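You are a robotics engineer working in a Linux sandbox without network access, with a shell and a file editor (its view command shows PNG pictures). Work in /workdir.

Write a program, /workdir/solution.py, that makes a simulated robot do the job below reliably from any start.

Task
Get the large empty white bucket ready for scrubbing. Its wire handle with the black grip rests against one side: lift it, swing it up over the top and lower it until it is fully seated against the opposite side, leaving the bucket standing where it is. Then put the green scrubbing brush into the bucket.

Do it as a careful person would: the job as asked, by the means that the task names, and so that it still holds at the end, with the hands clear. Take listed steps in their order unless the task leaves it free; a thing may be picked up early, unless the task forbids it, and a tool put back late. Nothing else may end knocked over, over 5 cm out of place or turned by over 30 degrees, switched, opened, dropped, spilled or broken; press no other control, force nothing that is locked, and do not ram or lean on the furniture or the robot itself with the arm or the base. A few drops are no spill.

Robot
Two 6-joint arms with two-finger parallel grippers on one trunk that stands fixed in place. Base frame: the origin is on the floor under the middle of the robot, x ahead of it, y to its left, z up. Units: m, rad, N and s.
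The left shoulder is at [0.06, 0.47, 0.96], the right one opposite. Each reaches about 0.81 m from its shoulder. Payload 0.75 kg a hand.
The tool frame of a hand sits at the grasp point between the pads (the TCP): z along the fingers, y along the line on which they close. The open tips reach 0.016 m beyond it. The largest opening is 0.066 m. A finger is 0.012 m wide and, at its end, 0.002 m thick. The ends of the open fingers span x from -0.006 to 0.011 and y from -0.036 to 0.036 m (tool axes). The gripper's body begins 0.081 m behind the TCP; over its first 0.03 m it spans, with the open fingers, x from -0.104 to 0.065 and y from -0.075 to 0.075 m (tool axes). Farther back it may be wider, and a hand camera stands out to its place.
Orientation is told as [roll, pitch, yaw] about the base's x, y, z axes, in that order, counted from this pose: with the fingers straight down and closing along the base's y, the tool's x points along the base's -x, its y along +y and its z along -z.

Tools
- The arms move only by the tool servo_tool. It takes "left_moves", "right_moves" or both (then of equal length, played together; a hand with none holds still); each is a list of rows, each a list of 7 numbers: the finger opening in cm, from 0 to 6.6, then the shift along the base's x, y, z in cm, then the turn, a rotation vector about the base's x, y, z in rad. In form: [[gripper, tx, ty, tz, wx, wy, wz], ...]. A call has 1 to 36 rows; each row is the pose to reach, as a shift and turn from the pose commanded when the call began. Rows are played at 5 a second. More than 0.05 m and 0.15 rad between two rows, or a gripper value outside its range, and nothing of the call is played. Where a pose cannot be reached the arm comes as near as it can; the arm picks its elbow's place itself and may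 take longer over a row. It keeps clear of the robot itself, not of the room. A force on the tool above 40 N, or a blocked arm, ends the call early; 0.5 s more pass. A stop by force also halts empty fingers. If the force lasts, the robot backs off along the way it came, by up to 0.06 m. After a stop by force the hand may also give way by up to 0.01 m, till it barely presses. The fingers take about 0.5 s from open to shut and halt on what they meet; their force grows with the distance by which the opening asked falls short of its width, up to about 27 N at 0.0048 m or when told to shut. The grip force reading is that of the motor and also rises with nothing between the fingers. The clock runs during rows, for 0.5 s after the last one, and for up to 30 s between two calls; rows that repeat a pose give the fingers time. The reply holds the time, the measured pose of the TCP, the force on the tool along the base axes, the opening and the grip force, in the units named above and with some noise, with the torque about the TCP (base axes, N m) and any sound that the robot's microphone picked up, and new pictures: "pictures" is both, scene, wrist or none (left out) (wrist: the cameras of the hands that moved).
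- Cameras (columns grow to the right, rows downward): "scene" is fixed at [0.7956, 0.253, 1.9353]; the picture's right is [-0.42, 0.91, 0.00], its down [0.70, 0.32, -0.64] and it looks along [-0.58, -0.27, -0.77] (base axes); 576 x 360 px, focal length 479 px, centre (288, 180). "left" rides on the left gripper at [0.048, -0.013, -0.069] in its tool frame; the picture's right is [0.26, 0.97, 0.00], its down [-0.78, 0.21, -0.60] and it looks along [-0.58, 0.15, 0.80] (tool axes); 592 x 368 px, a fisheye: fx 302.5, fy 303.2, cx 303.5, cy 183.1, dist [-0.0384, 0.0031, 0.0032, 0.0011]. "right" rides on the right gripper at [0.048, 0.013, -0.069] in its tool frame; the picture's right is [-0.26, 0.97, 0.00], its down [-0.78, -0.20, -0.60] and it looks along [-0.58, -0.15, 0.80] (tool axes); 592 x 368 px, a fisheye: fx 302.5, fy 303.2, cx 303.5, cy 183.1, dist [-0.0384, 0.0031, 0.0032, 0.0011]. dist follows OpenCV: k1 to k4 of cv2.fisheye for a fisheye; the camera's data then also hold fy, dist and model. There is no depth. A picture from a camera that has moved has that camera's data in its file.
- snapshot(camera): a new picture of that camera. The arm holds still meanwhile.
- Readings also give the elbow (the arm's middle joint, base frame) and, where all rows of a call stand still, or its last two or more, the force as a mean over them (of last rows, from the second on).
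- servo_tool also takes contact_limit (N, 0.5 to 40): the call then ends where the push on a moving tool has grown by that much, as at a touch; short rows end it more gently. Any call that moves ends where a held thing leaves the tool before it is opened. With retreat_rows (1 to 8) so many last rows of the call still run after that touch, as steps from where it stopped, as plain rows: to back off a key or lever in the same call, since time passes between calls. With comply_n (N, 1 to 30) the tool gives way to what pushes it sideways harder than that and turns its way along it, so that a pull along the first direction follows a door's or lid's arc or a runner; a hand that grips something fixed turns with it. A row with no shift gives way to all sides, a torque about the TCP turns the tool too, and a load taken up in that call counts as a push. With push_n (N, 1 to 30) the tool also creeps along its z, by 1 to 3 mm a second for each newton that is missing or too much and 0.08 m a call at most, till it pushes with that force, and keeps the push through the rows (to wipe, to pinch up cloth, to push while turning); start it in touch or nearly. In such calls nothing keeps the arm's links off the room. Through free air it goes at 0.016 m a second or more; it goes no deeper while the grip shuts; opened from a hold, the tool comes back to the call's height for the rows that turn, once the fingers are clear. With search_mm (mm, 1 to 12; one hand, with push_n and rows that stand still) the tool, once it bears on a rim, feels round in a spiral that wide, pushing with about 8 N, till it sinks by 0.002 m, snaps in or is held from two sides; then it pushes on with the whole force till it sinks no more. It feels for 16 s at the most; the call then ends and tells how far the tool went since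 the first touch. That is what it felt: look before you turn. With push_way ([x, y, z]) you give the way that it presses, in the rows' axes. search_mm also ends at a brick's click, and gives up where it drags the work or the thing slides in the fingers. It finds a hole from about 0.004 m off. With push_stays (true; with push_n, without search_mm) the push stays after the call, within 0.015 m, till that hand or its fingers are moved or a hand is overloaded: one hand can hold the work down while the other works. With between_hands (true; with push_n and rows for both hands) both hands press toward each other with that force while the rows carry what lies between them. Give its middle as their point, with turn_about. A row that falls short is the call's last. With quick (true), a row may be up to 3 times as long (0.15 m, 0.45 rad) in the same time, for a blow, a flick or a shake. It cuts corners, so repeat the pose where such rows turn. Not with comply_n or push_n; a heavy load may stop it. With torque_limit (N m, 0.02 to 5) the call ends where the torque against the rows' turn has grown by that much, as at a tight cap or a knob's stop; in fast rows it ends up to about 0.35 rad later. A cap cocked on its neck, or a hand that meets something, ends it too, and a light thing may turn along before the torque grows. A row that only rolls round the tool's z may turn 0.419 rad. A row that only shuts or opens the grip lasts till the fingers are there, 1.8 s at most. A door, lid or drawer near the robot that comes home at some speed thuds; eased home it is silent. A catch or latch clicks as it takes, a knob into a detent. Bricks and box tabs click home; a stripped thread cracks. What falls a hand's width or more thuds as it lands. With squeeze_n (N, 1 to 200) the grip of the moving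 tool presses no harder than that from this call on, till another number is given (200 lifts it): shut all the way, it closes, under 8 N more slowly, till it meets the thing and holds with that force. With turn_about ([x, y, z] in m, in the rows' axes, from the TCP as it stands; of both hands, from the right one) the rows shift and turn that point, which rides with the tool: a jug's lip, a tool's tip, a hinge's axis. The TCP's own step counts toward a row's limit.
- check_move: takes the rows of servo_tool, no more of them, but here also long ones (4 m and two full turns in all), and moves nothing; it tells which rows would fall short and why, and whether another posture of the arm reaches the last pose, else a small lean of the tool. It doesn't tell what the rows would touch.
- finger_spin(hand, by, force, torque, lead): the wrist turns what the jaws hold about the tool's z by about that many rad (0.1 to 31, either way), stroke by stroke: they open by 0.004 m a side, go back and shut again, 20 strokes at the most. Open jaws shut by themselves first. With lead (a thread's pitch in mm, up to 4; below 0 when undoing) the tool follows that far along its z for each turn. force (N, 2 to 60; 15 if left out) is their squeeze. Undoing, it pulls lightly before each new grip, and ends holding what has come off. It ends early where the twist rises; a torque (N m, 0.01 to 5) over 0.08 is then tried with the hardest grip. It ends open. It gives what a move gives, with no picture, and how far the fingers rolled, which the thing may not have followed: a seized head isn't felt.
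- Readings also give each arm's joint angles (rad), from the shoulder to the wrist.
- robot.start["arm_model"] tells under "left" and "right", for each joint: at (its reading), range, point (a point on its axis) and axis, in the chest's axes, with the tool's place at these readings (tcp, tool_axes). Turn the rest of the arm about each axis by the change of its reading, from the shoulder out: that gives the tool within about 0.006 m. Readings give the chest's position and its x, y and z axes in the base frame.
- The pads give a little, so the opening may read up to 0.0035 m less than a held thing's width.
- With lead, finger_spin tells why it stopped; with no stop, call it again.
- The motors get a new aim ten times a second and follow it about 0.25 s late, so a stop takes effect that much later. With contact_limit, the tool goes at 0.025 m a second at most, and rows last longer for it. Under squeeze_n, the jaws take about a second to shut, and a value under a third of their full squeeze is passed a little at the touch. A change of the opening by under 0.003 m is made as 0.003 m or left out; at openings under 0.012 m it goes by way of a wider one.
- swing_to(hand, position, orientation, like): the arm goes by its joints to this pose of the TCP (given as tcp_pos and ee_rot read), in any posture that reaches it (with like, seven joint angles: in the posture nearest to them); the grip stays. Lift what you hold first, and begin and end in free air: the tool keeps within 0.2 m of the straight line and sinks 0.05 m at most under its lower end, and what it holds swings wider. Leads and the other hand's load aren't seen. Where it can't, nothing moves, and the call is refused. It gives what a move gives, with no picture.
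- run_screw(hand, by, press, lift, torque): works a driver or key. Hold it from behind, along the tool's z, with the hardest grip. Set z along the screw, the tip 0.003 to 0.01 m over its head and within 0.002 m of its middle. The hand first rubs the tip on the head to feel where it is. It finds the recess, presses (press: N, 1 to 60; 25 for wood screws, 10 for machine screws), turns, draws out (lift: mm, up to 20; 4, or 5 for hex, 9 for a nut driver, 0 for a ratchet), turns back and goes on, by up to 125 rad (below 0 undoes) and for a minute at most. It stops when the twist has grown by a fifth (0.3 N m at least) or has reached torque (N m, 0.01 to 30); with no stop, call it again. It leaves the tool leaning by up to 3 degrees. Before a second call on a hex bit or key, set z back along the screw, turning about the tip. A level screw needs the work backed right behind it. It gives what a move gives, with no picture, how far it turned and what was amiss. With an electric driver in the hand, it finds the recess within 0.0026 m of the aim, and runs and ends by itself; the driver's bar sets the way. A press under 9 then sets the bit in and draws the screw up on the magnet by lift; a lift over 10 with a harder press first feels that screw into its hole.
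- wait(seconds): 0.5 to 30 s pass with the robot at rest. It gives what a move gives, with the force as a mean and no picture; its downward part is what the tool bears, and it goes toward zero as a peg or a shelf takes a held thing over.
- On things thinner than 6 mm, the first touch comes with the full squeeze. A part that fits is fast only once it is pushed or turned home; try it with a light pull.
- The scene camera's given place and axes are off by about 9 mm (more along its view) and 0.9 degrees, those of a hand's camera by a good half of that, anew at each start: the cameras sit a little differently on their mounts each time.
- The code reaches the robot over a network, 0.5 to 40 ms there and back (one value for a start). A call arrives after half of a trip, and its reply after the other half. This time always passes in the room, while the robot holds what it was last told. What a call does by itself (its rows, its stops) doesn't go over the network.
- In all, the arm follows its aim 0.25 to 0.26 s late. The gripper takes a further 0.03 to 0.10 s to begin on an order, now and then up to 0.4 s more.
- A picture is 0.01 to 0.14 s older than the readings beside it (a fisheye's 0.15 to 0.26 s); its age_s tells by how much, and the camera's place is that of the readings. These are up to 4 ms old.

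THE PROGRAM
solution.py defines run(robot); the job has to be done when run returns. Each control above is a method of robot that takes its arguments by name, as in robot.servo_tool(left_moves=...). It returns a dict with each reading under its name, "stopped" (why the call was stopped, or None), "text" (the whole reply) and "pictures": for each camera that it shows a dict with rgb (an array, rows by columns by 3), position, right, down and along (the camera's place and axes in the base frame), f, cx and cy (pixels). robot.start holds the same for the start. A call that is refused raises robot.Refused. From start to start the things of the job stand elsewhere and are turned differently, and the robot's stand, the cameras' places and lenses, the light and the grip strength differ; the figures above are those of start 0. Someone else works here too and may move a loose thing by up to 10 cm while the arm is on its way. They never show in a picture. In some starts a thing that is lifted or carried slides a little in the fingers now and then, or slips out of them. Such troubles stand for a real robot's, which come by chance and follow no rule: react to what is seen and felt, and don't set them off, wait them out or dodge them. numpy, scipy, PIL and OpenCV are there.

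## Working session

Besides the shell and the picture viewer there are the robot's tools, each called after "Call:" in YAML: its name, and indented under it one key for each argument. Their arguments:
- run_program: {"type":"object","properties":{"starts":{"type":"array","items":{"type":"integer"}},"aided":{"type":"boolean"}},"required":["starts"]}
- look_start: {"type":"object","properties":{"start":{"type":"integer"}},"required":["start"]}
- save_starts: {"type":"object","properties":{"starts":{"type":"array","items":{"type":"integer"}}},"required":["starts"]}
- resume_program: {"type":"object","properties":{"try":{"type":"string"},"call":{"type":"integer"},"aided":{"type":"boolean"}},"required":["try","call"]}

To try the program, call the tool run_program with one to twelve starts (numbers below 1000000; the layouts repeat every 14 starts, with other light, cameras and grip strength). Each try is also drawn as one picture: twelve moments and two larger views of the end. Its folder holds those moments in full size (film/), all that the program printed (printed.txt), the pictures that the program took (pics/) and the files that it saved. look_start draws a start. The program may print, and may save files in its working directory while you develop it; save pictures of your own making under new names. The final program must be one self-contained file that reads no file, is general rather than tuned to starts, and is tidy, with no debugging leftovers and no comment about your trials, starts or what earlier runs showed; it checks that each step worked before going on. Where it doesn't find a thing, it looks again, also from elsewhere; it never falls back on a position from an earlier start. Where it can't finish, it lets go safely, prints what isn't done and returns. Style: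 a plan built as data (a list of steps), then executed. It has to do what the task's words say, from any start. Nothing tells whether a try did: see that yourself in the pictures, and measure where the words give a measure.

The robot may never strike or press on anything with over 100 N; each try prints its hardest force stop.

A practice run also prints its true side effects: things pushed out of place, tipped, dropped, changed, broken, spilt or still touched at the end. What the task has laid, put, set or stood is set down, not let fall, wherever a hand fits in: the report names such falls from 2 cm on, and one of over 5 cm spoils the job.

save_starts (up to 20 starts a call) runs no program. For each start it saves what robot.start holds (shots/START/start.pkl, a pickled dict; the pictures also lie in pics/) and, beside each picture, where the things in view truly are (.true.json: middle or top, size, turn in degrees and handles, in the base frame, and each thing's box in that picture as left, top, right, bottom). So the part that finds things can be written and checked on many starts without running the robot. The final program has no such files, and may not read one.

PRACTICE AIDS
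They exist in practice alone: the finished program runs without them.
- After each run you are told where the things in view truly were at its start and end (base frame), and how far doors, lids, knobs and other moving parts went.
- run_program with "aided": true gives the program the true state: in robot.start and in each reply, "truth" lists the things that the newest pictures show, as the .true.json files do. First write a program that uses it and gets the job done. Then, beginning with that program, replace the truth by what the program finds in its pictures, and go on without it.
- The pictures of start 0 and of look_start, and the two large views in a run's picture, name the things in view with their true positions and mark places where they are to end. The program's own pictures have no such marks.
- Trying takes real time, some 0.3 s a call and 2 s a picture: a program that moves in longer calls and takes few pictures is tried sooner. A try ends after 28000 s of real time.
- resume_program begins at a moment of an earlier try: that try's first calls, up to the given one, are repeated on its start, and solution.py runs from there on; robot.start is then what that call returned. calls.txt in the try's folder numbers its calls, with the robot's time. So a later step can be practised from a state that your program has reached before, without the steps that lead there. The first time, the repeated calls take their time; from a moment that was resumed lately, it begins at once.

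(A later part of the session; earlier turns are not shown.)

```bash
cd /workdir; cat src/e_swing.py src/f_brush.py src/g_carry.py
```

```text
# ----------------------------------------------------------------------------
# Swinging the handle: the wire lies on one finger while the hand rolls with it
# ----------------------------------------------------------------------------
PASSING_RIM, WELL_IN, NARROW = 0.1442, 0.134, 0.016


@dataclass
class Swing:
    """Which hand takes which half of the wire; ends holds, for the first and the last pose, the place on the
    wire (rad from the grip) and the fingers' slant toward the hinge."""
    hand: str
    side: int
    flip: int
    ends: np.ndarray

    def shape(self, angle):
        done = np.clip((angle - 0.5) / (np.pi - 1.0), 0, 1)[..., None]
        return np.moveaxis(self.ends[..., 0, :] * (1 - done) + self.ends[..., 1, :] * done, -1, 0)

    def angle_at(self, height, far):
        """Handle angle at which the wire is so high above the hinge where the finger bears it."""
        angle = np.arcsin(height / (WIRE_RADIUS * np.cos(self.ends[int(far), 0])))
        return np.pi - angle if far else angle

    def pose(self, angle, below=0.0, back=0.0, deeper=0.0):
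        """TCP, tool axes (bucket's frame) and finger opening that bear the handle at these angles."""
        angle = np.asarray(angle, float)
        place, slant = self.shape(angle)
        outward, onward = handle_axes(angle)

        def toward(azimuth):
            return np.cos(azimuth)[..., None] * outward + np.sin(azimuth)[..., None] * self.side * Y

        height = WIRE_RADIUS * np.cos(place) * np.sin(angle)
        radius = np.interp(height, [0.028, 0.044], [PASSING_RIM - deeper, WELL_IN]) + 0.005 * abs(np.sin(slant))
        gap = np.interp(angle, [0.8, 1.3, 2.05, 2.45], [OPEN, NARROW, NARROW, OPEN])
        offset = (gap / 2 + WIRE_THICKNESS - below) * np.clip((np.pi / 2 - angle) / 0.2, -1, 1)
        tip = HINGE_HEIGHT * Z + radius[..., None] * toward(place) + offset[..., None] * onward
        axes = frame(-toward(place + slant), -self.side * onward)
        return tip - apply(axes, FINGERTIP + np.multiply.outer(back, Z)), axes, gap


def choose_swing(belief):
    """The way to swing the handle that keeps best inside an arm's limits and nearest to square on the wire."""
    end = np.array([(place, slant) for place in (0.5, 0.7, 0.9, 1.1) for slant in (-0.3, 0, 0.3, 0.55)])
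    ends = np.array([(first, last) for first in end for last in end])
    awkward = (abs(ends - [0.7, 0]) @ [0.6, 0.5]) @ [1, 0.7]
    angles = np.r_[RESTING, np.linspace(RESTING, SEATED, 18), SEATED]
    back = np.r_[0.06, np.zeros(18), 0.04]
    options = []
    for hand, side, flip in itertools.product(OTHER, (-1, 1), (-1, 1)):
        tcp, axes, _ = Swing(hand, side, flip, ends[:, None]).pose(angles, back=back)
        q, room = inverse(hand, *belief.to_world(tcp, axes), flip)
        centres, radii = arm_spheres(hand, q, hand_spheres(hand, OPEN)[:12])
        clear = (np.minimum(room_distance(centres), bucket_distance(centres, belief.centre)) - radii).min((1, 2))
        room = room.min(1)
        fits = (room > 0.03) & (clear > 0.008) & (abs(np.diff(q, axis=1)).max((1, 2)) < 0.7)
        score = 4 * np.minimum(room, 0.25) + 40 * np.minimum(clear, 0.025) - awkward + 0.1 * flip
        options += [(score[i], Swing(hand, side, flip, ends[i])) for i in np.flatnonzero(fits)]
    if not options:
        raise Trouble('neither arm can follow the handle all the way')
    return max(options, key=lambda option: option[0])[1]


# ----------------------------------------------------------------------------
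# The brush, in its own frame: origin in the middle of its bar, x toward its
# nose, z away from its bristles. A pose is a pair of a position and axes.
# ----------------------------------------------------------------------------
BAR_HEIGHT, BAR_WIDTH, BAR_THICKNESS = 0.0745, 0.027, 0.0194
BRUSH_MIDDLE = np.array([0.0086, 0.0, -0.033])
BRUSH_PLAN = np.array([(x, side * half_width, 0) for side in (-1, 1) for x, half_width in (
    (-0.0819, 0.0151), (-0.0786, 0.0211), (-0.0721, 0.0239), (0.0405, 0.0315), (0.0568, 0.0266), (0.0812, 0.0059))])
BRUSH_BACK = np.vstack([BRUSH_PLAN * scale + [BRUSH_MIDDLE[0], 0, z] for scale, z in (
    ((0.954, 0.873, 0), -0.0523), (1, -0.049), (1, -0.0419), ((0.954, 0.873, 0), -0.0386))])
BRISTLES = BRUSH_PLAN * [0.92, 0.85, 0] + [BRUSH_MIDDLE[0], 0, -BAR_HEIGHT]
RESTING_WAYS = ((0.0, BAR_HEIGHT, 0.06), (1.75, 0.02, 0.25), (-1.75, 0.02, 0.25))  # roll, bar's height, roll's spread


def arch_pieces():
    """The arched handle as convex sets of points: for each end a post and a bend, and the bar between them."""
    around = np.linspace(0, 2 * np.pi, 12, endpoint=False)[:, None]
    section = np.sin(around) * Y * BAR_WIDTH / 2 + np.cos(around) * Z * BAR_THICKNESS / 2
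    pieces, bar = [], []
    for end, foot in ((-1, -0.0549), (1, 0.068)):
        bend = [(section + 0.0195 * Z) @ turn(1, end * a).T + [end * 0.0395, 0, -0.0195] for a in np.radians([0, 30, 60, 90])]
        pieces += [np.vstack(bend), np.vstack([bend[-1], section @ turn(1, np.pi / 2).T + [foot, 0, -0.0419]])]
        bar += bend[:2]
    return pieces + [np.vstack(bar)]


GREEN_PIECES = [BRUSH_BACK] + arch_pieces()
BRUSH_CORNERS = np.vstack([BRISTLES, BRUSH_BACK[24:36], list(itertools.product((-0.06, 0.06), (-0.012, 0.012), [0.004]))])
BRUSH_SPHERES = np.array([[x, 0, -0.05, 0.034] for x in (-0.047, -0.012, 0.023, 0.058)]
                         + [[x, 0, -0.006, 0.018] for x in (-0.05, -0.017, 0.017, 0.05)])


def chained(outer, inner):
    return outer[0] + apply(outer[1], inner[0]), outer[1] @ inner[1]


def inverted(pose):
    back = np.swapaxes(pose[1], -1, -2)
    return -apply(back, pose[0]), back


def brush_spheres(pose):
    return np.c_[pose[0] + BRUSH_SPHERES[:, :3] @ pose[1].T, BRUSH_SPHERES[:, 3]]


def greenness(rgb):
    """How much green stands out, as a picture in which edges lie true, and where a thing is plainly green."""
    red, green, blue = np.moveaxis(cv2.GaussianBlur(rgb.astype(np.float32), (0, 0), 0.7), -1, 0)
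    return (green - (red + blue) / 2)[..., None] / 70, green - np.maximum(red, blue) > 0.08 * (green + 15)


def brush_outline(eye):
    """Outline of the green parts for align: each piece's silhouette, less what lies within another's."""
    facing = frame(BRUSH_MIDDLE - eye, np.array([0.3, 0.9, 0.1]))

    def flat(p):
        p = (p - eye) @ facing
        return p[:, :2] / np.maximum(p[:, 2:], 1e-3)

    hulls = [p[cv2.convexHull(flat(p).astype(np.float32), returnPoints=False)[:, 0]] for p in GREEN_PIECES]
    points, steps = [], []
    for hull in hulls:
        sides = np.roll(hull, -1, 0) - hull
        count = (norm(sides) / 0.004).astype(int) + 1
        steps.append(np.repeat(sides / count[:, None], count, 0))
        points.append(hull[0] + np.cumsum(steps[-1], 0) - steps[-1] / 2)
    owner = np.repeat(np.arange(len(hulls)), [len(p) for p in points])
    points, free = np.vstack(points), np.ones(len(owner), bool)
    for index, corners in enumerate(map(flat, hulls)):
        side, to = unit(np.roll(corners, -1, 0) - corners), flat(points)[:, None] - corners
        free &= (side[:, 0] * to[..., 1] - side[:, 1] * to[..., 0] < -0.001).any(1) | (owner == index)
    return points, np.vstack(steps), -np.ones(len(points)), 1.0 * free


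@dataclass
class Sighting:
    pose: tuple
    quality: float
    support: float


def fit_brush(view, camera, pose, spread, reaches):
    """Lays the brush on a picture's green, from a pose that is known to a spread (6: shifts, turns in its own axes)."""
    def outline(x):
        position, axes = chained(pose, (x[:3], from_rotvec(x[3:])))
        return brush_outline((camera[0] - position) @ axes)

    def project(x, points):
        position, axes = chained(pose, (x[:3], from_rotvec(x[3:])))
        return view.lens.pixels((points @ axes.T + position - camera[0]) @ camera[1])

    fit = align(view.green, view.blind, outline, project, np.zeros(6),
                np.diag(np.array(spread, float) ** -2), reaches)
    return Sighting(chained(pose, (fit.x[:3], from_rotvec(fit.x[3:]))), fit.quality, fit.support)


def green_places(view, camera):
    """Places on the bench, likeliest first, at which a picture shows a green patch of about the brush's size."""
    _, _, boxes, middles = cv2.connectedComponentsWithStats((view.is_green & (view.blind < 0.5)).astype(np.uint8))
    rays = view.lens.rays(middles[1:]) @ camera[1].T
    distances = (TABLE + 0.04 - camera[0][2]) / np.minimum(rays[:, 2], -0.05)
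    places, areas = camera[0] + distances[:, None] * rays, boxes[1:, 4] * (distances / view.lens.focal[0]) ** 2
    likely = (areas > 0.001) & (areas < 0.025) & (abs(places[:, :2] - [0.4, 0]) < [0.4, 0.8]).all(1)
    return list(places[likely][np.argsort(abs(areas[likely] - 0.009))][:3])


def locate_brush(view, camera):
    """Searches a picture for the brush on the bench, standing or on its side; None if it isn't there."""
    found = []
    for place, (roll, height, loose), yaw in itertools.product(
            green_places(view, camera), RESTING_WAYS, np.arange(12) * np.pi / 6):
        axes = turn(2, yaw) @ turn(0, roll)
        position = np.r_[(place - axes @ BRUSH_MIDDLE)[:2], TABLE + height]
        reach = int(0.025 * view.lens.focal[0] / norm(place - camera[0])) + 2
        spread = np.r_[[0.015] * 3, loose, 0.06 + 0.2 * abs(axes[2, 1:])]
        found.append(fit_brush(view, camera, (position, axes), spread, (reach, 10, 5, 3)))
    found = [sighting for sighting in found if sighting.quality > 0.45]
    return best(found) if found else None


# ----------------------------------------------------------------------------
# Getting the brush to the bucket's floor. A grasp is the tool's pose in the
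# brush's frame; the hand that picks it up may have to pass it to the other.
# ----------------------------------------------------------------------------
BUCKET_FLOOR, AJAR, STAND_OFF = TABLE + 0.006, 0.046, 0.10
OFFSETS, TILTS = np.arange(-0.11, 0.081, 0.007), np.arange(-0.3, 1.3, 0.045)


@dataclass
class Grasp:
    hand: str
    pose: tuple
    gap: float
    cost: float = 0.0

    def tool(self, brush, back=0.0):
        """The tool's pose so far back on its way in, on which it nods to keep the brush before its camera."""
        nod, eye = turn(1, 3.2 * np.asarray(back)), nominal_mount(self.hand)[0]
        return chained(chained(brush, self.pose), (eye - nod @ eye - np.multiply.outer(back, Z), nod))

    def spheres(self, back=0.0):
        hand, (tcp, axes) = hand_spheres(self.hand, self.gap), self.tool((np.zeros(3), np.eye(3)), back)
        return hand[:, :3] @ axes.T + tcp, hand[:, 3]


def all_grasps(hand, rolls):
    """Grasps near either end of the bar, from above or from a side, with the fingers leaning toward its middle."""
    for roll, end, tilt, facing in itertools.product(rolls, (-1, 1), np.radians([0, 15, 30, 45, 58]), (-1, 1)):
        axes = turn(0, roll) @ frame([-end * np.sin(tilt), 0, -np.cos(tilt)], facing * Y)
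        position = end * 0.028 * X - axes @ [0.003, 0, 0.005 if roll else -0.003]
        yield Grasp(hand, (position, axes), 0.036 if roll else 0.056, 0.3 * tilt)


def shortfall(value, least, ample):
    """A cost that is 0 from an ample value on, 1 at the least value that will do, and infinite below that."""
    return np.where(value < least, np.inf, (np.maximum(ample - value, 0) / (ample - least)) ** 2)


def reach_cost(grasp, brush, centre, margin):
    """Cost of coming up to the brush (at any number of poses) for this grasp."""
    back = np.array([0, STAND_OFF / 2, STAND_OFF]).reshape((3,) + (1,) * (brush[0].ndim - 1))
    q, room = inverse(grasp.hand, *grasp.tool(brush, back), 1)
    cost = np.array(shortfall(room.min(0), 0.1, 0.45) + shortfall(-abs(np.diff(q, axis=0)).max((0, -1)), -0.8, -0.35))
    usable = np.isfinite(cost)
    centres, radii = arm_spheres(grasp.hand, q[:, usable], hand_spheres(grasp.hand, grasp.gap)[:12])
    clear = (np.minimum(room_distance(centres), bucket_distance(centres, centre)) - radii).min((0, -1))
    cost[usable] += shortfall(clear, margin, margin + 0.04)
    return cost


def poses_in_bucket(hand, held, centre, facing, heights, offsets=OFFSETS[:, None], tilts=TILTS):
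    """Tool poses in the plane through shoulder and bucket, with the held brush's lowest point at these heights."""
    away = unit(np.r_[centre - SHOULDER[hand][:2], 0])
    sideways = facing * np.cross(Z, away)
    axes = frame(np.sin(tilts)[:, None] * away - np.cos(tilts)[:, None] * Z, sideways)
    corners = (held[0] + BRUSH_CORNERS @ held[1].T) @ np.swapaxes(axes, 1, 2)
    tcp = (np.r_[centre, BUCKET_FLOOR] + offsets[..., None] * away - (corners[0] @ sideways).mean() * 0.7 * sideways
           + (heights - corners[..., 2].min(1))[..., None] * Z)
    return tcp, np.broadcast_to(axes, tcp.shape + (3,)), tcp[..., None, :] + corners


def cost_in_bucket(hand, centre, tcp, axes, corners):
    q, room = inverse(hand, tcp, axes, 1)
    cost = shortfall(room, 0.03, 0.2) + shortfall(bucket_distance(corners, centre, hollow=True).min(-1), 0.003, 0.016)
    usable = np.isfinite(cost)
    centres, radii = arm_spheres(hand, q[usable], hand_spheres(hand, AJAR))
    cost[usable] += 1.5 * shortfall((bucket_distance(centres, centre, hollow=True) - radii).min(-1), 0.006, 0.025)
    return cost


def release_costs(hand, held, centre, facing, heights):
    """Cost of letting go at each height, offset and tilt, mostly by how far the brush's middle would sink."""
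    tcp, axes, corners = poses_in_bucket(hand, held, centre, facing, heights[:, None, None])
    sinks = (tcp + axes @ (held[0] + held[1] @ BRUSH_MIDDLE))[..., 2] - BUCKET_FLOOR - 0.04
    cost = cost_in_bucket(hand, centre, tcp, axes, corners)
    return cost + 6 * shortfall(-sinks, -0.045, 0.0) + 50 * heights[:, None, None], cost


def plan_descent(hand, held, centre):
    """Cost and tool poses of the best way from above the rim to where the brush is let go."""
    heights, ways = np.arange(0, BUCKET_HEIGHT + 0.045, 0.008), []
    for facing in (-1, 1):
        if not np.isfinite(release_costs(hand, held, centre, facing, heights[:5])[0]).any():
            continue
        ending, passing = release_costs(hand, held, centre, facing, heights)
        total = 0.1 * passing
        for level in range(len(heights) - 2, -1, -1):
            total[level] += minimum_filter(total[level + 1], 3, mode='nearest')
        cells = [np.unravel_index((total + ending).argmin(), total.shape)]
        cost, grid = (total + ending).min(), np.indices(total.shape[1:])
        for level in range(cells[0][0] + 1, len(heights)):
            apart = abs(grid - np.reshape(cells[-1][1:], (2, 1, 1)))
            choice = np.where(apart.max(0) > 1, np.inf, total[level] + 1e-3 * apart.sum(0))
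            cells.append((level, *np.unravel_index(choice.argmin(), choice.shape)))
        level, offset, tilt = np.array(cells[::-1]).T
        offset, tilt = (np.r_[uniform_filter1d(v, 3)[:-1], v[-1]] for v in (OFFSETS[offset], TILTS[tilt]))
        ways.append((cost, poses_in_bucket(hand, held, centre, facing, heights[level], offset, tilt)[:2]))
    return min(ways, key=lambda way: way[0], default=(np.inf, None))


def hands_apart(giver, taker):
    """Least distance between two hands at the brush, as either comes or goes."""
    pairs = [(giver.spheres(a), taker.spheres(b)) for a, b in ((0, 0), (0.03, 0), (0.07, 0), (0, 0.03), (0, 0.07))]
    return min((sphere_distance(first[0], *second) - first[1]).min() for first, second in pairs)


def plan_meeting(giver, taker, centre):
    """Cost and pose of the brush at which two hands can both hold it, low and above the bench if they can."""
    places = np.array(list(itertools.product(np.arange(0.3, 0.5, 0.045), np.arange(-0.15, 0.3, 0.05),
                                             np.arange(1.0, 1.4, 0.06))))
    places = places[bucket_distance(places, centre) > 0.1]
    yaw, roll, pitch = np.array(list(itertools.product(np.arange(16) * np.pi / 8, np.arange(-4, 5) * 0.4, (-0.4, 0, 0.4)))).T
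    axes = turn(2, yaw) @ turn(1, pitch) @ turn(0, roll)
    cost = 3 * (places[:, 2:] - 1) + 8 * np.maximum(0.4 - places[:, :1], 0) + 0.3 * (1 - axes[:, 2, 2])
    for grasp in (giver, taker):
        wrists = places[:, None] + axes @ (grasp.pose[0] - HAND * grasp.pose[1][:, 2])
        cost[norm(wrists - SHOULDER[grasp.hand]) > UPPER_ARM + FOREARM] = np.inf
    for grasp in (giver, taker):
        i, j = np.nonzero(np.isfinite(cost))
        cost[i, j] += reach_cost(grasp, (places[i], axes[j]), centre, 0.025)
    i, j = np.nonzero(np.isfinite(cost))
    first, second = (arm_spheres(grasp.hand, inverse(grasp.hand, *grasp.tool((places[i], axes[j])), 1)[0], np.zeros((0, 4)))[0]
                     for grasp in (giver, taker))
    cost[i, j] += shortfall(norm(first[:, None] - second[:, :, None]).min((1, 2)), 0.12, 0.18)
    i, j = np.unravel_index(cost.argmin(), cost.shape)
    return cost[i, j], (places[i], axes[j])


def placing_grasps(centre):
    """Grasps of either hand from which it can set the brush down in the bucket, with what that costs."""
    grasps = [grasp for hand in OTHER for grasp in all_grasps(hand, [0])]
    for grasp in grasps:
        grasp.cost = plan_descent(grasp.hand, inverted(grasp.pose), centre)[0]
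    return [grasp for grasp in grasps if np.isfinite(grasp.cost)]


def plan_passing(givers, takers, centre):
    """The cheapest way from one of some grasps to one of others: cost, both grasps and the pose at which they meet."""
    pairs = [(giver.cost + taker.cost + 1.5 + shortfall(hands_apart(giver, taker), 0.008, 0.02), giver, taker)
             for giver in givers for taker in takers if giver.hand != taker.hand]
    ways = [(np.inf, None, None, None)]
    for cost, giver, taker in sorted(pairs, key=lambda pair: pair[0])[:30]:
        if cost + 1 < min(way[0] for way in ways):
            extra, meeting = plan_meeting(giver, taker, centre)
            ways.append((cost + extra, giver, taker, meeting))
    return min(ways, key=lambda way: way[0])


def choose_pick(brush, centre, takers):
    """The grasp with which to take the brush off the bench, judged by the whole way to the bucket's floor."""
    rolls = [0] if brush[1][2, 2] > 0.7 else [-np.sign(brush[1][2, 1]) * np.pi / 2]
    grasps = [grasp for hand in OTHER for grasp in all_grasps(hand, rolls)]
    for grasp in grasps:
        grasp.cost += reach_cost(grasp, brush, centre, 0.008)
    grasps = [grasp for grasp in grasps if np.isfinite(grasp.cost)]
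    ways = [(grasp.cost + plan_descent(grasp.hand, inverted(grasp.pose), centre)[0], grasp) for grasp in grasps]
    cost, grasp = min(ways + [plan_passing(grasps, takers, centre)[:2]], key=lambda way: way[0])
    if not np.isfinite(cost):
        raise Trouble('there is no way to take the brush from where it lies to the floor of the bucket')
    return grasp


def plan_laying_aside(grasp, centre):
    """A pose at which a hand can leave the brush on the free part of the bench."""
    options = [((x, y, TABLE + height), turn(2, yaw) @ turn(0, roll))
               for x in np.arange(0.35, 0.52, 0.04) for y in np.arange(0.05, 0.36, 0.04)
               for yaw in np.arange(16) * np.pi / 8 for roll, height, _ in RESTING_WAYS
               if norm(centre - (x, y)) > 0.22]
    places, axes = map(np.array, zip(*options))
    cost = reach_cost(grasp, (places, axes), centre, 0.008) + 5 * abs(places[:, 0] - 0.42) + (1 - axes[:, 2, 2])
    if not np.isfinite(cost.min()):
        raise Trouble('there is no free place on the bench within reach')
    return places[cost.argmin()], axes[cost.argmin()]
```

```bash
cd /workdir; cat src/j_job.py src/z_run.py
```

```text
# ----------------------------------------------------------------------------
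# The job
# ----------------------------------------------------------------------------
class Job:
    def __init__(self, robot):
        self.robot = robot
        self.arms = {hand: Arm(robot, hand) for hand in OTHER}
        self.mounts = {hand: find_mount(hand, robot.start['pictures'][hand], arm.opening)
                       for hand, arm in self.arms.items()}
        self.belief, self.oriented = Belief(), False
        self.swing, self.deeper = None, 0.0
        self.brush, self.in_bucket = None, False
        self.holder, self.held, self.takers = None, None, None
        self.way_out = {}

    # What is so ----------------------------------------------------------------

    def handle_is_down(self):
        return self.belief.mean[HANDLE] > SEATED - 0.08

    def brush_is_in(self):
        return self.in_bucket

    def brush_is_taken(self):
        return self.in_bucket or self.holder is not None

    # Seeing --------------------------------------------------------------------

    def settle(self, seconds=0.5):
        reading = self.robot.wait(seconds=seconds)
        for arm in self.arms.values():
            arm.reading = reading

    def picture(self, name):
        self.settle()
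        picture = self.robot.snapshot(camera=name)['pictures'][name]
        if name == 'scene':
            return View(picture)
        arm = self.arms[name]
        if arm.opening > OPEN - 0.002 and self.mounts[name][1] < 0.9:
            self.mounts[name] = max(self.mounts[name], find_mount(name, picture, arm.opening), key=lambda m: m[1])
        view = View(picture, arm, self.mounts[name][0])
        self.belief.note(view)
        return view

    def camera(self, view):
        return view.pose(self.belief.mean[ERRORS[view.name]])

    def believe(self, belief):
        self.belief = belief
        for hand, arm in self.arms.items():
            arm.error = belief.mean[ERRORS[hand]]

    def look_at_bucket(self, hand, angles=(), reaches=(24, 12, 6, 3)):
        """Corrects the belief from a hand's picture, with the handle near one of these angles."""
        view = self.picture(hand)
        view.blind = np.maximum(view.blind, cv2.dilate(view.is_green.astype(np.float32), np.ones((9, 9))))
        self.belief.loosen(np.r_[PLACE, HEADING], [0.001, 0.001, 0.005])
        guesses = [self.belief.supposing(HANDLE, angle, 0.01 if angle in (RESTING, SEATED) else 0.08)
                   for angle in angles]
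        found = best(guess.seeing(view, reaches) for guess in guesses or [self.belief])
        if found.quality < 0.42:
            raise Trouble('the bucket is not where it was')
        self.believe(found)

    def look_at_brush(self, hand, shift, turning):
        """Corrects the brush's pose, known to about this shift and turn, from a hand's picture."""
        view, reach = self.picture(hand), int(np.clip(3000 * shift, 12, 80))
        seen = fit_brush(view, self.camera(view), self.brush, [shift] * 3 + [turning] * 3, (reach, reach // 2, 12, 6, 3))
        if seen.quality < 0.4:
            raise Trouble('the brush is not where it was')
        self.brush = seen.pose

    def hold(self, hand, held):
        """Notes which hand has the brush, and the brush's pose in it."""
        self.holder, self.held = hand, held
        for arm in self.arms.values():
            arm.load = brush_spheres(held) if arm.hand == hand else np.zeros((0, 4))

    def check_hold(self):
        """Makes sure that the brush is in the hand, and sees how it sits there."""
        view = self.picture(self.holder)
        if not self.arms[self.holder].has_brush:
            raise Trouble('the brush slipped out of the hand')
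        seen = fit_brush(view, view.mount, self.held, [0.005] * 3 + [0.12] * 3, (50, 25, 12, 6, 3))
        if seen.quality > 0.4:
            self.hold(self.holder, seen.pose)

    # Moving --------------------------------------------------------------------

    def clearance(self, hand):
        """A function that tells how far an arm, at given joint angles, keeps from everything."""
        others = [np.column_stack(self.arms[OTHER[hand]].spheres())]
        if self.brush and not self.holder:
            others.append(brush_spheres(self.brush))
        if np.sin(self.belief.mean[HANDLE]) > 0.2:
            wire = np.c_[turn(2, np.linspace(-1.5, 1.5, 21))[..., 0] * WIRE_RADIUS, np.ones(21)]
            others.append(np.c_[self.belief.to_world(posed(wire, self.belief.mean[HANDLE]))[0], np.full(21, 0.012)])
        others = np.vstack(others)

        def distance(q):
            centres, radii = self.arms[hand].spheres(q)
            return (np.minimum.reduce([room_distance(centres), bucket_distance(centres, self.belief.centre),
                                       sphere_distance(centres, others[:, :3], others[:, 3])]) - radii).min(-1)
        return distance

    def travel(self, hand, tcp, axes, flip=1):
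        q, room = inverse(hand, tcp, axes, flip)
        if room < 0:
            raise Trouble(f'a pose is beyond the {hand} arm')
        self.arms[hand].travel(q, self.clearance(hand))

    def park(self, hand):
        arm = self.arms[hand]
        if abs(arm.q - arm.home).max() > 0.2:
            arm.travel(arm.home, self.clearance(hand))

    def aim_camera(self, hand, target, azimuth, distance, height):
        """Brings a hand's camera to about this side of a target, and points it there; False if it can't."""
        spread = np.array(list(itertools.product([0, -0.25, 0.25, -0.5, 0.5], [0, -0.06, 0.06, 0.12], [0, -0.06])))
        eyes = (target + turn(2, azimuth + spread[:, 0])[..., 0] * (distance + spread[:, 1:2])
                + (height + spread[:, 2:]) * Z)
        position, axes = self.mounts[hand][0]
        cameras = frame(target - eyes, X + Y)[:, None] @ turn(2, np.arange(0, 2 * np.pi, 0.13)) @ turn(0, -0.15)
        tools = cameras @ axes.T
        q, room = inverse(hand, eyes[:, None] - tools @ position, tools, 1)
        cost = 0.3 * norm(q - self.arms[hand].q) + (abs(spread) @ [1.0, 4, 4])[:, None]
        usable = (room > 0.15) & (self.clearance(hand)(q) > 0.06)
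        if usable.any():
            self.arms[hand].travel(q[usable][cost[usable].argmin()], self.clearance(hand))
        return usable.any()

    def overlook_bucket(self, hand, azimuth, distance=0.26):
        return self.aim_camera(hand, np.r_[self.belief.centre, TABLE + HINGE_HEIGHT], azimuth, distance, 0.3)

    def wire_pose(self, angle, **changes):
        return self.belief.to_world(*self.swing.pose(angle, deeper=self.deeper, **changes)[:2])

    def sweep(self, start, end, step=0.007):
        angles = np.linspace(start, end, int(abs(end - start) / 0.03) + 2)[1:]
        self.arms[self.swing.hand].trace(*self.wire_pose(angles), step, self.swing.pose(angles)[2])

    def take_brush(self, grasp):
        """Comes up to the brush, looking at it on the way, and shuts the fingers on its bar."""
        arm = self.arms[grasp.hand]
        self.travel(grasp.hand, *grasp.tool(self.brush, STAND_OFF))
        self.look_at_brush(grasp.hand, 0.025, 0.12)
        arm.move(*grasp.tool(self.brush, 0.05))
        self.look_at_brush(grasp.hand, 0.006, 0.05)
        arm.grip(grasp.gap)
        arm.move(*grasp.tool(self.brush), within=0.002)
        self.look_at_brush(grasp.hand, 0.003, 0.03)
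        arm.move(*grasp.tool(self.brush), within=0.002)
        arm.grip(0)
        if not arm.has_brush:
            raise Trouble('the fingers missed the brush')
        self.hold(grasp.hand, inverted(grasp.pose))

    def let_go(self, grasp):
        """Opens the fingers and draws the hand back the way it would come for this grasp."""
        arm = self.arms[grasp.hand]
        arm.grip(grasp.gap)
        arm.trace(*grasp.tool(chained(arm.pose, inverted(grasp.pose)), np.linspace(0, STAND_OFF, 11)[1:]))
        arm.grip(OPEN)

    def descent(self):
        cost, poses = plan_descent(self.holder, self.held, self.belief.centre)
        if not np.isfinite(cost):
            raise Trouble('as it is held, the brush cannot be set down in the bucket')
        return poses

    def leave_bucket(self, arm):
        tcp, axes = self.way_out.pop(arm.hand)
        nearest = norm(tcp - arm.pose[0]).argmin()
        arm.trace(tcp[nearest::-1], axes[nearest::-1])

    def lay_brush_aside(self):
        """Sets the held brush down on a free part of the bench."""
        grasp, arm = Grasp(self.holder, inverted(self.held), AJAR), self.arms[self.holder]
        self.park(OTHER[self.holder])
        position, axes = plan_laying_aside(grasp, self.belief.centre)
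        self.travel(grasp.hand, *grasp.tool((position + 0.04 * Z, axes)))
        arm.move(*grasp.tool((position - 0.005 * Z, axes)), step=0.004)
        self.hold(None, None)
        self.brush = position, axes
        self.let_go(grasp)

    def back_off(self):
        """After a trouble: notes whether the brush is still held, and takes the hands out of tight places."""
        self.settle(1.0)
        if self.holder and not self.arms[self.holder].has_brush:
            self.hold(None, None)
            self.brush = None
        for hand, arm in self.arms.items():
            if hand != self.holder and arm.gap < NARROW / 2:
                arm.grip(AJAR)
            if hand in self.way_out:
                self.leave_bucket(arm)
            elif hand != self.holder and self.clearance(hand)(arm.q) < 0.03:
                tcp, axes = arm.pose
                arm.move(tcp - 0.06 * axes[:, 2], axes)
            if hand != self.holder and arm.gap < OPEN:
                arm.grip(OPEN)

    # Steps with the handle -----------------------------------------------------

    def get_ready(self):
        for arm in self.arms.values():
            if not arm.swing(arm.q):
                raise Trouble(f'the {arm.hand} arm does not answer')

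    def find_bucket(self):
        """Finds the bucket's body in the scene's picture, then its turn and its handle from a hand."""
        known = self.belief if self.oriented else self.belief.supposing(HEADING, np.pi, 0.5)
        seen = locate_bucket(known, self.picture('scene'))
        if seen.quality > 0.5:
            self.believe(seen)
        near = min(OTHER, key=lambda hand: norm(SHOULDER[hand][:2] - self.belief.centre))
        for hand, swerve in ((near, 0.3), (OTHER[near], 0.5), (near, 1.4), (OTHER[near], 1.4)):
            self.park(OTHER[hand])
            if not self.overlook_bucket(hand, np.pi - swerve * np.sign(SHOULDER[hand][1])):
                continue
            view = self.picture(hand)
            body = locate_bucket(self.belief, view)
            seen, lead = recover_handle(body, view) if self.oriented else orient_bucket(self.belief, view, body)
            if seen.quality > 0.5:
                self.believe(seen)
                if lead > 12:
                    self.oriented = True
                    return
        raise Trouble('the bucket and its handle were not found')

    def reach_under_wire(self):
        self.swing = choose_swing(self.belief)
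        hand, arm, angle = self.swing.hand, self.arms[self.swing.hand], self.belief.mean[HANDLE]
        self.park(OTHER[hand])
        if self.overlook_bucket(hand, self.belief.mean[HEADING] + self.swing.side * self.swing.ends[0, 0]):
            self.look_at_bucket(hand, reaches=(40, 20, 8, 3))
        self.travel(hand, *self.wire_pose(angle, below=-0.01, back=0.07), self.swing.flip)
        for back in (0.03, 0.008, 0.0):
            self.look_at_bucket(hand)
            arm.move(*self.wire_pose(angle, below=0.01, back=back), within=0.003 if back else 0.001)

    def lift_handle(self):
        hand, start = self.swing.hand, self.belief.mean[HANDLE]
        raised = max(start, self.swing.angle_at(0.046, far=False))
        self.look_at_bucket(hand, reaches=(8, 3))
        self.arms[hand].move(*self.wire_pose(start, below=0.003), within=0.001)
        self.sweep(start, raised, step=0.004)
        self.look_at_bucket(hand, (RESTING, raised))
        if self.belief.mean[HANDLE] < raised / 2:
            self.deeper = min(self.deeper + 0.0015, 0.003)
            raise Trouble('the handle did not come up')

    def swing_over(self):
        start = max(self.belief.mean[HANDLE], self.swing.angle_at(0.046, far=False))
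        stops = [start] + [angle for angle in (1.0, 2.35, self.swing.angle_at(0.046, far=True)) if angle > start]
        for start, end in zip(stops, stops[1:]):
            self.sweep(start, end)
            self.look_at_bucket(self.swing.hand, (RESTING, end - 0.2, end, end + 0.2, SEATED))
            if self.belief.mean[HANDLE] < 0.2:
                raise Trouble('the handle slipped back')

    def lower_handle(self):
        hand, arm = self.swing.hand, self.arms[self.swing.hand]
        stops = [self.swing.angle_at(height, far=True) for height in (0.046, 0.029)] + [SEATED]
        self.deeper = 0.0
        for start, end in zip(stops, stops[1:]):
            self.sweep(start, end, step=0.004)
            self.look_at_bucket(hand, (end, SEATED))
            arm.move(*self.wire_pose(end), within=0.001)
        arm.move(*self.wire_pose(SEATED, below=0.01))
        arm.move(*self.wire_pose(SEATED, below=0.01, back=0.05))
        self.look_at_bucket(hand, (SEATED - 0.3, SEATED - 0.05))
        if not self.handle_is_down():
            raise Trouble('the handle is not seated')

    # Steps with the brush ------------------------------------------------------

    def find_brush(self):
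        """Looks from a hand where the scene's picture shows green, then along the bench and in the bucket."""
        self.clear_hands()
        view = self.picture('scene')
        bench = [np.array([0.42, y, TABLE]) for y in (0.25, 0.5, 0.05, -0.3)]
        for place in green_places(view, self.camera(view)) + bench:
            hand = min(OTHER, key=lambda hand: norm(SHOULDER[hand] - place))
            toward = SHOULDER[hand] - place
            self.park(OTHER[hand])
            if self.aim_camera(hand, place, np.arctan2(toward[1], toward[0]), 0.09, 0.28):
                view = self.picture(hand)
                seen = locate_brush(view, self.camera(view))
                if seen and norm(seen.pose[0][:2] - self.belief.centre) > FOOT_RADIUS:
                    self.brush = seen.pose
                    return
        self.check_brush()

    def pick_up_brush(self):
        self.takers = placing_grasps(self.belief.centre)
        grasp = choose_pick(self.brush, self.belief.centre, self.takers)
        self.park(OTHER[grasp.hand])
        self.take_brush(grasp)
        tcp, axes = self.arms[grasp.hand].pose
        self.arms[grasp.hand].move(tcp + 0.05 * Z, axes)
        self.check_hold()

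    def pass_brush(self):
        """Gives the brush to the other hand if that one can set it down better."""
        giver, arm = Grasp(self.holder, inverted(self.held), AJAR), self.arms[self.holder]
        cost, _, taker, meeting = plan_passing([giver], self.takers, self.belief.centre)
        alone = plan_descent(self.holder, self.held, self.belief.centre)[0]
        if not np.isfinite(min(cost, alone)):
            self.lay_brush_aside()
            raise Trouble('the brush has to be taken in another way')
        self.park(OTHER[self.holder])
        if cost < alone:
            self.travel(giver.hand, *giver.tool(meeting))
            self.check_hold()
            self.brush = chained(arm.pose, self.held)
            self.take_brush(taker)
            self.let_go(giver)
            self.park(giver.hand)
            self.check_hold()

    def bring_over_bucket(self):
        tcp, axes = self.descent()
        self.travel(self.holder, tcp[0], axes[0])
        self.check_hold()
        self.look_at_bucket(self.holder, reaches=(50, 24, 12, 6, 3))

    def set_down_brush(self):
        arm = self.arms[self.holder]
        tcp, axes = self.way_out[arm.hand] = self.descent()
        third = len(tcp) // 3
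        arm.move(tcp[0], axes[0])
        arm.trace(tcp[:third], axes[:third])
        self.look_at_bucket(arm.hand)
        self.check_hold()
        tcp, axes = self.way_out[arm.hand] = self.descent()
        arm.move(tcp[third], axes[third])
        arm.trace(tcp[third:], axes[third:], step=0.007)
        arm.move(tcp[-1] - 0.003 * Z, axes[-1], within=0.003)
        self.check_hold()
        arm.grip(AJAR)
        self.hold(None, None)
        self.brush = None
        self.leave_bucket(arm)
        arm.grip(OPEN)

    def check_brush(self):
        """Looks into the bucket for the brush, with either hand."""
        for hand in sorted(OTHER, key=lambda hand: norm(self.arms[hand].pose[0][:2] - self.belief.centre)):
            toward = SHOULDER[hand][:2] - self.belief.centre
            self.park(OTHER[hand])
            if self.overlook_bucket(hand, np.arctan2(toward[1], toward[0]), 0.08):
                view = self.picture(hand)
                self.in_bucket = any(norm(place[:2] - self.belief.centre) < RIM_RADIUS
                                     for place in green_places(view, self.camera(view)))
                if self.in_bucket:
                    return
        raise Trouble('the brush is not to be seen in the bucket')

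    def clear_hands(self):
        for hand in sorted(OTHER, key=lambda hand: self.arms[hand].pose[0][2], reverse=True):
            self.park(hand)


# ----------------------------------------------------------------------------
# The plan, and carrying it out
# ----------------------------------------------------------------------------
@dataclass
class Step:
    what: str
    action: Callable
    retry_from: str = None
    unless: Callable = None


PLAN = [
    Step('get the arms ready', Job.get_ready),
    Step('find the bucket', Job.find_bucket),
    Step('reach under the handle', Job.reach_under_wire, 'find the bucket', Job.handle_is_down),
    Step('lift the handle', Job.lift_handle, 'find the bucket', Job.handle_is_down),
    Step('swing the handle over the top', Job.swing_over, 'find the bucket', Job.handle_is_down),
    Step('lower the handle till it is seated', Job.lower_handle, 'find the bucket', Job.handle_is_down),
    Step('find the brush', Job.find_brush, None, Job.brush_is_taken),
    Step('pick up the brush', Job.pick_up_brush, 'find the brush', Job.brush_is_taken),
    Step('get the brush into the better hand', Job.pass_brush, 'find the brush', Job.brush_is_in),
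    Step('bring the brush over the bucket', Job.bring_over_bucket, 'find the brush', Job.brush_is_in),
    Step('set the brush down in the bucket', Job.set_down_brush, 'find the brush', Job.brush_is_in),
    Step('see the brush in the bucket', Job.check_brush, 'find the brush', Job.brush_is_in),
    Step('take the hands clear', Job.clear_hands),
]
TRIES_PER_STEP = 5


def attempt(job, what, action):
    """Runs an action of the job; if it fails, prints why and gives False."""
    try:
        action(job)
        return True
    except (Trouble, job.robot.Refused) as trouble:
        print(f'Could not {what}: {trouble}.')
        return False


def run(robot):
    job, names, failures = Job(robot), [step.what for step in PLAN], Counter()
    index = 0
    while index < len(PLAN):
        step = PLAN[index]
        if (step.unless and step.unless(job)) or attempt(job, step.what, step.action):
            index += 1
            continue
        failures[step.what] += 1
        attempt(job, 'back off', Job.back_off)
        if failures[step.what] == TRIES_PER_STEP:
            if job.holder:
                attempt(job, 'lay the brush aside', Job.lay_brush_aside)
            attempt(job, 'take the hands clear', Job.clear_hands)
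            print('Not done: ' + '; '.join(names[index:]) + '.')
            return
        index = names.index(step.retry_from or step.what)
    print('Done: the handle is seated on the other side and the brush is in the bucket.')
```

```bash
cd /workdir; cat dev/util.py dev/wrap.py dev/tail.py dev/hdr.py dev/plan14.py dev/sheet.py dev/e9.py dev/zoom.py
```

```text
import pickle
np.set_printoptions(suppress=True,linewidth=200,precision=3)
def truth(r,name):
    t=r['truth']; t=t['things'] if isinstance(t,dict) else t
    t=[x for x in t if x['name']==name]
    return t[0] if t else None
def dots(im,uv,col=(255,0,0),k=1,r=1):
    for u in uv:
        if abs(u).max()<3000: cv2.circle(im,(int((u[0]+.5)*k*8-4),int((u[1]+.5)*k*8-4)),int(r*8),col,-1,cv2.LINE_AA,3)
def dumpview(v): return vars(v)|{'lens':vars(v.lens),'tones':0,'green':0,'is_green':0}
def loadview(d):
    v=View.__new__(View); v.__dict__.update(d); v.lens=Lens.__new__(Lens); v.lens.__dict__.update(d['lens']); v.tones=even_tones(v.rgb); v.green,v.is_green=greenness(v.rgb); return v
def look_q(A,eye,target,cl,mount):
    a=unit(target-eye); best=None
    F=frame(a,np.array([.45,.89,.3]))@turn(2,np.arange(0,6.28,.1))@turn(0,-.25); R=F@mount[1].T; p=eye-R@mount[0]
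    for flip in (1,-1):
        q,room=inverse(A.hand,p,R,flip); ok=(room>.1)&(cl(q)>.02)
        for x in q[ok]:
            c=abs(x-A.q).sum()+2*(flip<0)
            if best is None or c<best[0]: best=c,x
def loadpic(f):
    import json
    d=json.load(open(f[:-4]+'.json')); d['rgb']=cv2.imread(f)[...,::-1].copy(); return d
def overlay(v,B,tag='',gamma=.7):
    x=B.mean[np.r_[ERRORS[v.name],18:22]]; eye=(v.pose(x[:6])[0]-[x[6],x[7],TABLE])@turn(2,x[8]); o=bucket_outline(eye,x[9])
    im=(255*(v.rgb[...,::-1]/255)**gamma).astype(np.uint8).copy(); dots(im,v.pixels(x[:6],posed(o[0][o[3]>0],x[9])@turn(2,x[8]).T+[x[6],x[7],TABLE]),(0,0,255),1,.6); cv2.putText(im,tag,(5,20),0,.6,(0,200,0),2); return im
def boverlay(v,cam,pose,tag='',gamma=.7):
    im=(255*(v.rgb[...,::-1]/255)**gamma).astype(np.uint8).copy()
    if pose is not None:
        o=brush_outline((cam[0]-pose[0])@pose[1]); dots(im,v.lens.pixels((o[0][o[3]>0]@pose[1].T+pose[0]-cam[0])@cam[1]),(0,0,255),1,.6)
    cv2.putText(im,tag,(5,20),0,.6,(0,200,255),2); return im
def rpy(R): return np.degrees(Rotation.from_matrix(R).as_euler('xyz')).round()

LOG=[]; LAST={}
class Spy:
    def __init__(s,robot): s._r=robot; s.start=robot.start; s.Refused=robot.Refused; LAST['r']=robot.start
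    def __getattr__(s,k):
        def f(**kw):
            r=getattr(s._r,k)(**kw); LAST['r']=r; LAST['t']=r.get('time',LAST.get('t'))
            if r.get('stopped') or 'out of reach' in r['text']: print('   !!',k,r['stopped'],[l for l in r['text'].split('\n') if 'reach' in l][:2])
            return r
        return f
def tr():
    r=LAST['r']
    if 'truth' not in r: return ''
    hd,bk=truth(r,'bucket handle'),truth(r,'bucket')
    return (' | psi %.2f'%np.radians(90-hd['now']) if hd else '')+(' %s %.0f t%d'%(bk['centre'][:2],(bk['yaw']-90)%360,bk['tilt']) if bk else '')
_pic=Job.picture
def picture(s,name):
    v=_pic(s,name); LAST['v']=v; LOG.append((dumpview(v),copy.deepcopy(vars(s.belief)),LAST['r'].get('truth'),LAST.get('step'))); return v
Job.picture=picture
_seeing=Belief.seeing
def report(s,tag):
    v=LAST['v']; B=s.belief; cv2.imwrite('fit%02d.jpg'%(len(LOG)-1),overlay(v,B,'        '+tag)); tips=''
    if v.name!='scene':
        A=s.arms[v.name]; p,R=A.pose; T=np.array([p+R@[xx,y*A.opening/2,.016] for y in (1,-1) for xx in(-.001,.004,.0088)])-[*B.centre,TABLE]; T=T[np.argsort(T[:,2])][:3]
        tips='tip r %.1f z %.1f'%(norm(T[:,:2]).min()*1000,T[1,2]*1000)
    print('%2d %-7s q %.2f'%(len(LOG)-1,tag,B.quality),v.name[0],(B.mean[ERRORS[v.name]]*1000).round(),tips,'psi %.2f'%B.mean[HANDLE],B.centre,'%.0f'%(np.degrees(B.mean[HEADING])%360),tr())
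_look=Job.look_at_bucket
def look(s,*a,**k):
    try: _look(s,*a,**k)
    except Trouble: report(s,'UNSEEN'); raise
    report(s,'look')
Job.look_at_bucket=look
_or=orient_bucket
def orient_bucket(*a):
    b,lead=_or(*a); print('   orient q %.2f lead %.0f'%(b.quality,lead)); return b,lead
def savelog(): pickle.dump(LOG,open('log.pkl','wb'))
def trb():
    r=LAST['r']
    if 'truth' not in r: return ''
    b=truth(r,'scrubbing brush')
    return ' | brush %s yaw %.0f tilt %d low %.3f'%(b['centre'],b['yaw'],b['tilt'],b['foot_top_z'][0]) if b else ''
_fb=fit_brush
def fit_brush(view,cam,pose,spread,reaches):
    S=_fb(view,cam,pose,spread,reaches)
    if len(reaches)==5:
        held=cam is view.mount; d=chained(inverted(pose),S.pose); J=LAST['J']; A=J.arms[view.name]
        cv2.imwrite('fit%02d.jpg'%(len(LOG)-1),boverlay(view,cam,S.pose,'        '+('held' if held else 'brush')))
        W=chained(A.pose,S.pose) if held else S.pose
        print('%2d %-7s q %.2f'%(len(LOG)-1,'held' if held else 'brush',S.quality),view.name[0],'d',(d[0]*1000).round(),rpy(d[1]),'at',W[0]+W[1]@BRUSH_MIDDLE,rpy(W[1]),'gap %.4f'%A.opening,trb())
    return S
_lb=locate_brush
def locate_brush(view,cam):
    S=_lb(view,cam); cv2.imwrite('fit%02d.jpg'%(len(LOG)-1),boverlay(view,cam,S and S.pose,'        locate'))
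    print('%2d locate '%(len(LOG)-1),S and ('q %.2f'%S.quality,S.pose[0]+S.pose[1]@BRUSH_MIDDLE,rpy(S.pose[1])),trb()); return S
def desc(g):
    z=g.pose[1][:,2]; end=np.sign(g.pose[0][0]); return '%s end%+d t%.0f cam-%s'%(g.hand[0],end,np.degrees(np.arcsin(abs(z[0]))),'out' if g.pose[1][0,0]*end>0 else 'in')
_tb=Job.take_brush
def take_brush(s,g): print('   take',desc(g)); _tb(s,g)
Job.take_brush=take_brush

_init=Job.__init__
def init(s,robot): _init(s,Spy(robot)); LAST['J']=s
Job.__init__=init
_fbk=Job.find_bucket
def fbk(s): _fbk(s); report(s,'found')
Job.find_bucket=fbk
_rh=recover_handle
def recover_handle(*a):
    b,lead=_rh(*a); print('   recover q %.2f lead %.0f psi %.2f'%(b.quality,lead,b.mean[HANDLE])); return b,lead
_cs=choose_swing
def choose_swing(b):
    w=_cs(b); print('   swing',w.hand,w.side,w.flip,w.ends.ravel(),[round(float(m[1]),2) for m in LAST['J'].mounts.values()]); return w
import sys,io
_attempt=attempt
def attempt(job,what,action):
    LAST['step']=what; print('==',what,LAST.get('t')); return _attempt(job,what,action)
_run=run
def run(robot):
    out=sys.stdout; sys.stdout=buf=io.StringIO()
    try: _run(robot)
    finally:
        sys.stdout=out; savelog(); open('log.txt','w').write(buf.getvalue())
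        for l in buf.getvalue().split('\n'):
            if any(k in l for k in ('Could','Done','Not done','!!','take l','take r','swing l','swing r')): print(l[:150])
import glob,sys,json,time; sys.path.insert(0,'dev'); from sheet import sheet; from zoom import zoom
for f in sorted(glob.glob('src/[a-y]_*.py'))+['dev/util.py']: exec(open(f).read())
LAY=[]
for s in range(14):
    T={t['name']:t for t in json.load(open(f'shots/{s}/pics/000_scene.true.json'))['things']}
    LAY.append((np.array(T['bucket']['centre'][:2]),np.radians(T['bucket']['yaw']-90),np.array(T['scrubbing brush']['centre'][:2]),np.radians(T['scrubbing brush']['yaw'])))
exec(open('dev/hdr.py').read())
def desc(g):
    z=g.pose[1][:,2]; end=np.sign(g.pose[0][0]); return '%s end%+d t%.0f cam-%s'%(g.hand[0],end,np.degrees(np.arcsin(abs(z[0]))),'out' if g.pose[1][0,0]*end>0 else 'in')
for s in map(int,sys.argv[1:]):
    c,_,b,yaw=LAY[s]; R=turn(2,yaw); brush=(np.r_[b,TABLE+BAR_HEIGHT]-R@[.0086,0,0],R); t=time.time()
    T=placing_grasps(c); sw=None
    try: g=choose_pick(brush,c,T)
    except Trouble as e: print(s,e); continue
    d=plan_descent(g.hand,inverted(g.pose),c)[0]; cost,_,tk,m=plan_passing([g],T,c)
    print(s,'pick',desc(g),'%.1f direct %.1f pass %.1f'%(g.cost,d+g.cost,cost),tk and (desc(tk),'%.1f apart %.3f'%(tk.cost,hands_apart(g,tk)),m[0],rpy(m[1])),'%.1fs'%(time.time()-t))
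import cv2,sys,numpy as np,glob,os
def sheet(ims,out='dev/c.png',cols=3,scale=1.0):
    h=max(i.shape[0] for i in ims); w=max(i.shape[1] for i in ims)
    ims=[cv2.copyMakeBorder(i,0,h-i.shape[0],0,w-i.shape[1],0) for i in ims]
    while len(ims)%cols: ims.append(np.zeros_like(ims[0]))
    S=np.vstack([np.hstack(ims[i:i+cols]) for i in range(0,len(ims),cols)])
    if scale!=1: S=cv2.resize(S,None,fx=scale,fy=scale,interpolation=cv2.INTER_AREA if scale<1 else cv2.INTER_CUBIC)
    cv2.imwrite(out,S)
if __name__=='__main__':
    cols=int(sys.argv[1]); sc=float(sys.argv[2]); ims=[]
    for f in sys.argv[3:]:
        im=cv2.imread(f); cv2.putText(im,os.path.basename(f)[:-4],(5,20),0,0.6,(0,0,255),2); ims.append(im)
    sheet(ims,cols=cols,scale=sc)
def probe(J):
    hand=J.swing.hand; A=J.arms[hand]; ang=J.swing.angle_at(0.05,True)
    def where():
        r=J.robot.snapshot(camera='scene'); b=truth(r,'bucket'); h=truth(r,'bucket handle'); return np.array(b['centre']),b['yaw'],h['now']
    for pitch in (0,.4):
        J.look_at_bucket(hand,(ang,)); p,R=J.wire_pose(ang); z=R[:,2]
        onward=J.belief.to_world(np.zeros(3),np.array([handle_axes(ang)[1]]*3).T)[1][:,0]
        s=np.sign(onward@R[:,1]); tip=p+R@(FINGERTIP+[0,s*OPEN/2,0]); R2=from_rotvec(np.cross(z,onward)*pitch)@R
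        def go(d): A.move(tip-d*z-R2@(FINGERTIP+[0,s*OPEN/2,0]),R2,step=.004,within=.0006)
        go(0); c0=where()[0]; t0=A.pose[0]
        print('PROBE pitch',pitch)
        for d in (.002,.004,.006,.008,.009,.006,.003,0,-.003,0):
            go(d); c,y,n=where(); print('PROBE d %.0f moved %.1f bucket %.1f yaw %.0f handle %.1f'%(d*1000,-(A.pose[0]-t0)@z*1000,-(c-c0)@z*1000,y,n))
    raise SystemExit
PLAN[5:]=[Step('probe',probe)]
_r2=run
def run(robot):
    try: _r2(robot)
    except SystemExit: pass
    print(''.join(l for l in open('log.txt') if 'PROBE' in l))
import cv2,sys,numpy as np,os
sys.path.insert(0,'dev'); from sheet import sheet
def zoom(f,cx,cy,w,h,k,gamma=1.0,grid=True):
    im=cv2.imread(f) if isinstance(f,str) else f
    M=np.array([[k,0,w/2-k*cx],[0,k,h/2-k*cy]],float)
    c=cv2.warpAffine(im,M,(w,h),flags=cv2.INTER_CUBIC)
    c=(255*(c/255.)**gamma).astype(np.uint8)
    if grid:
        for x in range(0,600,20):
            X=int(k*(x-cx)+w/2)
            if 0<X<w: cv2.line(c,(X,0),(X,6),(0,255,255)); cv2.putText(c,str(x),(X-10,18),0,0.35,(0,255,255))
        for y in range(0,380,20):
            Y=int(k*(y-cy)+h/2)
            if 0<Y<h: cv2.line(c,(0,Y),(6,Y),(0,255,255)); cv2.putText(c,str(y),(8,Y+4),0,0.35,(0,255,255))
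    return c
```

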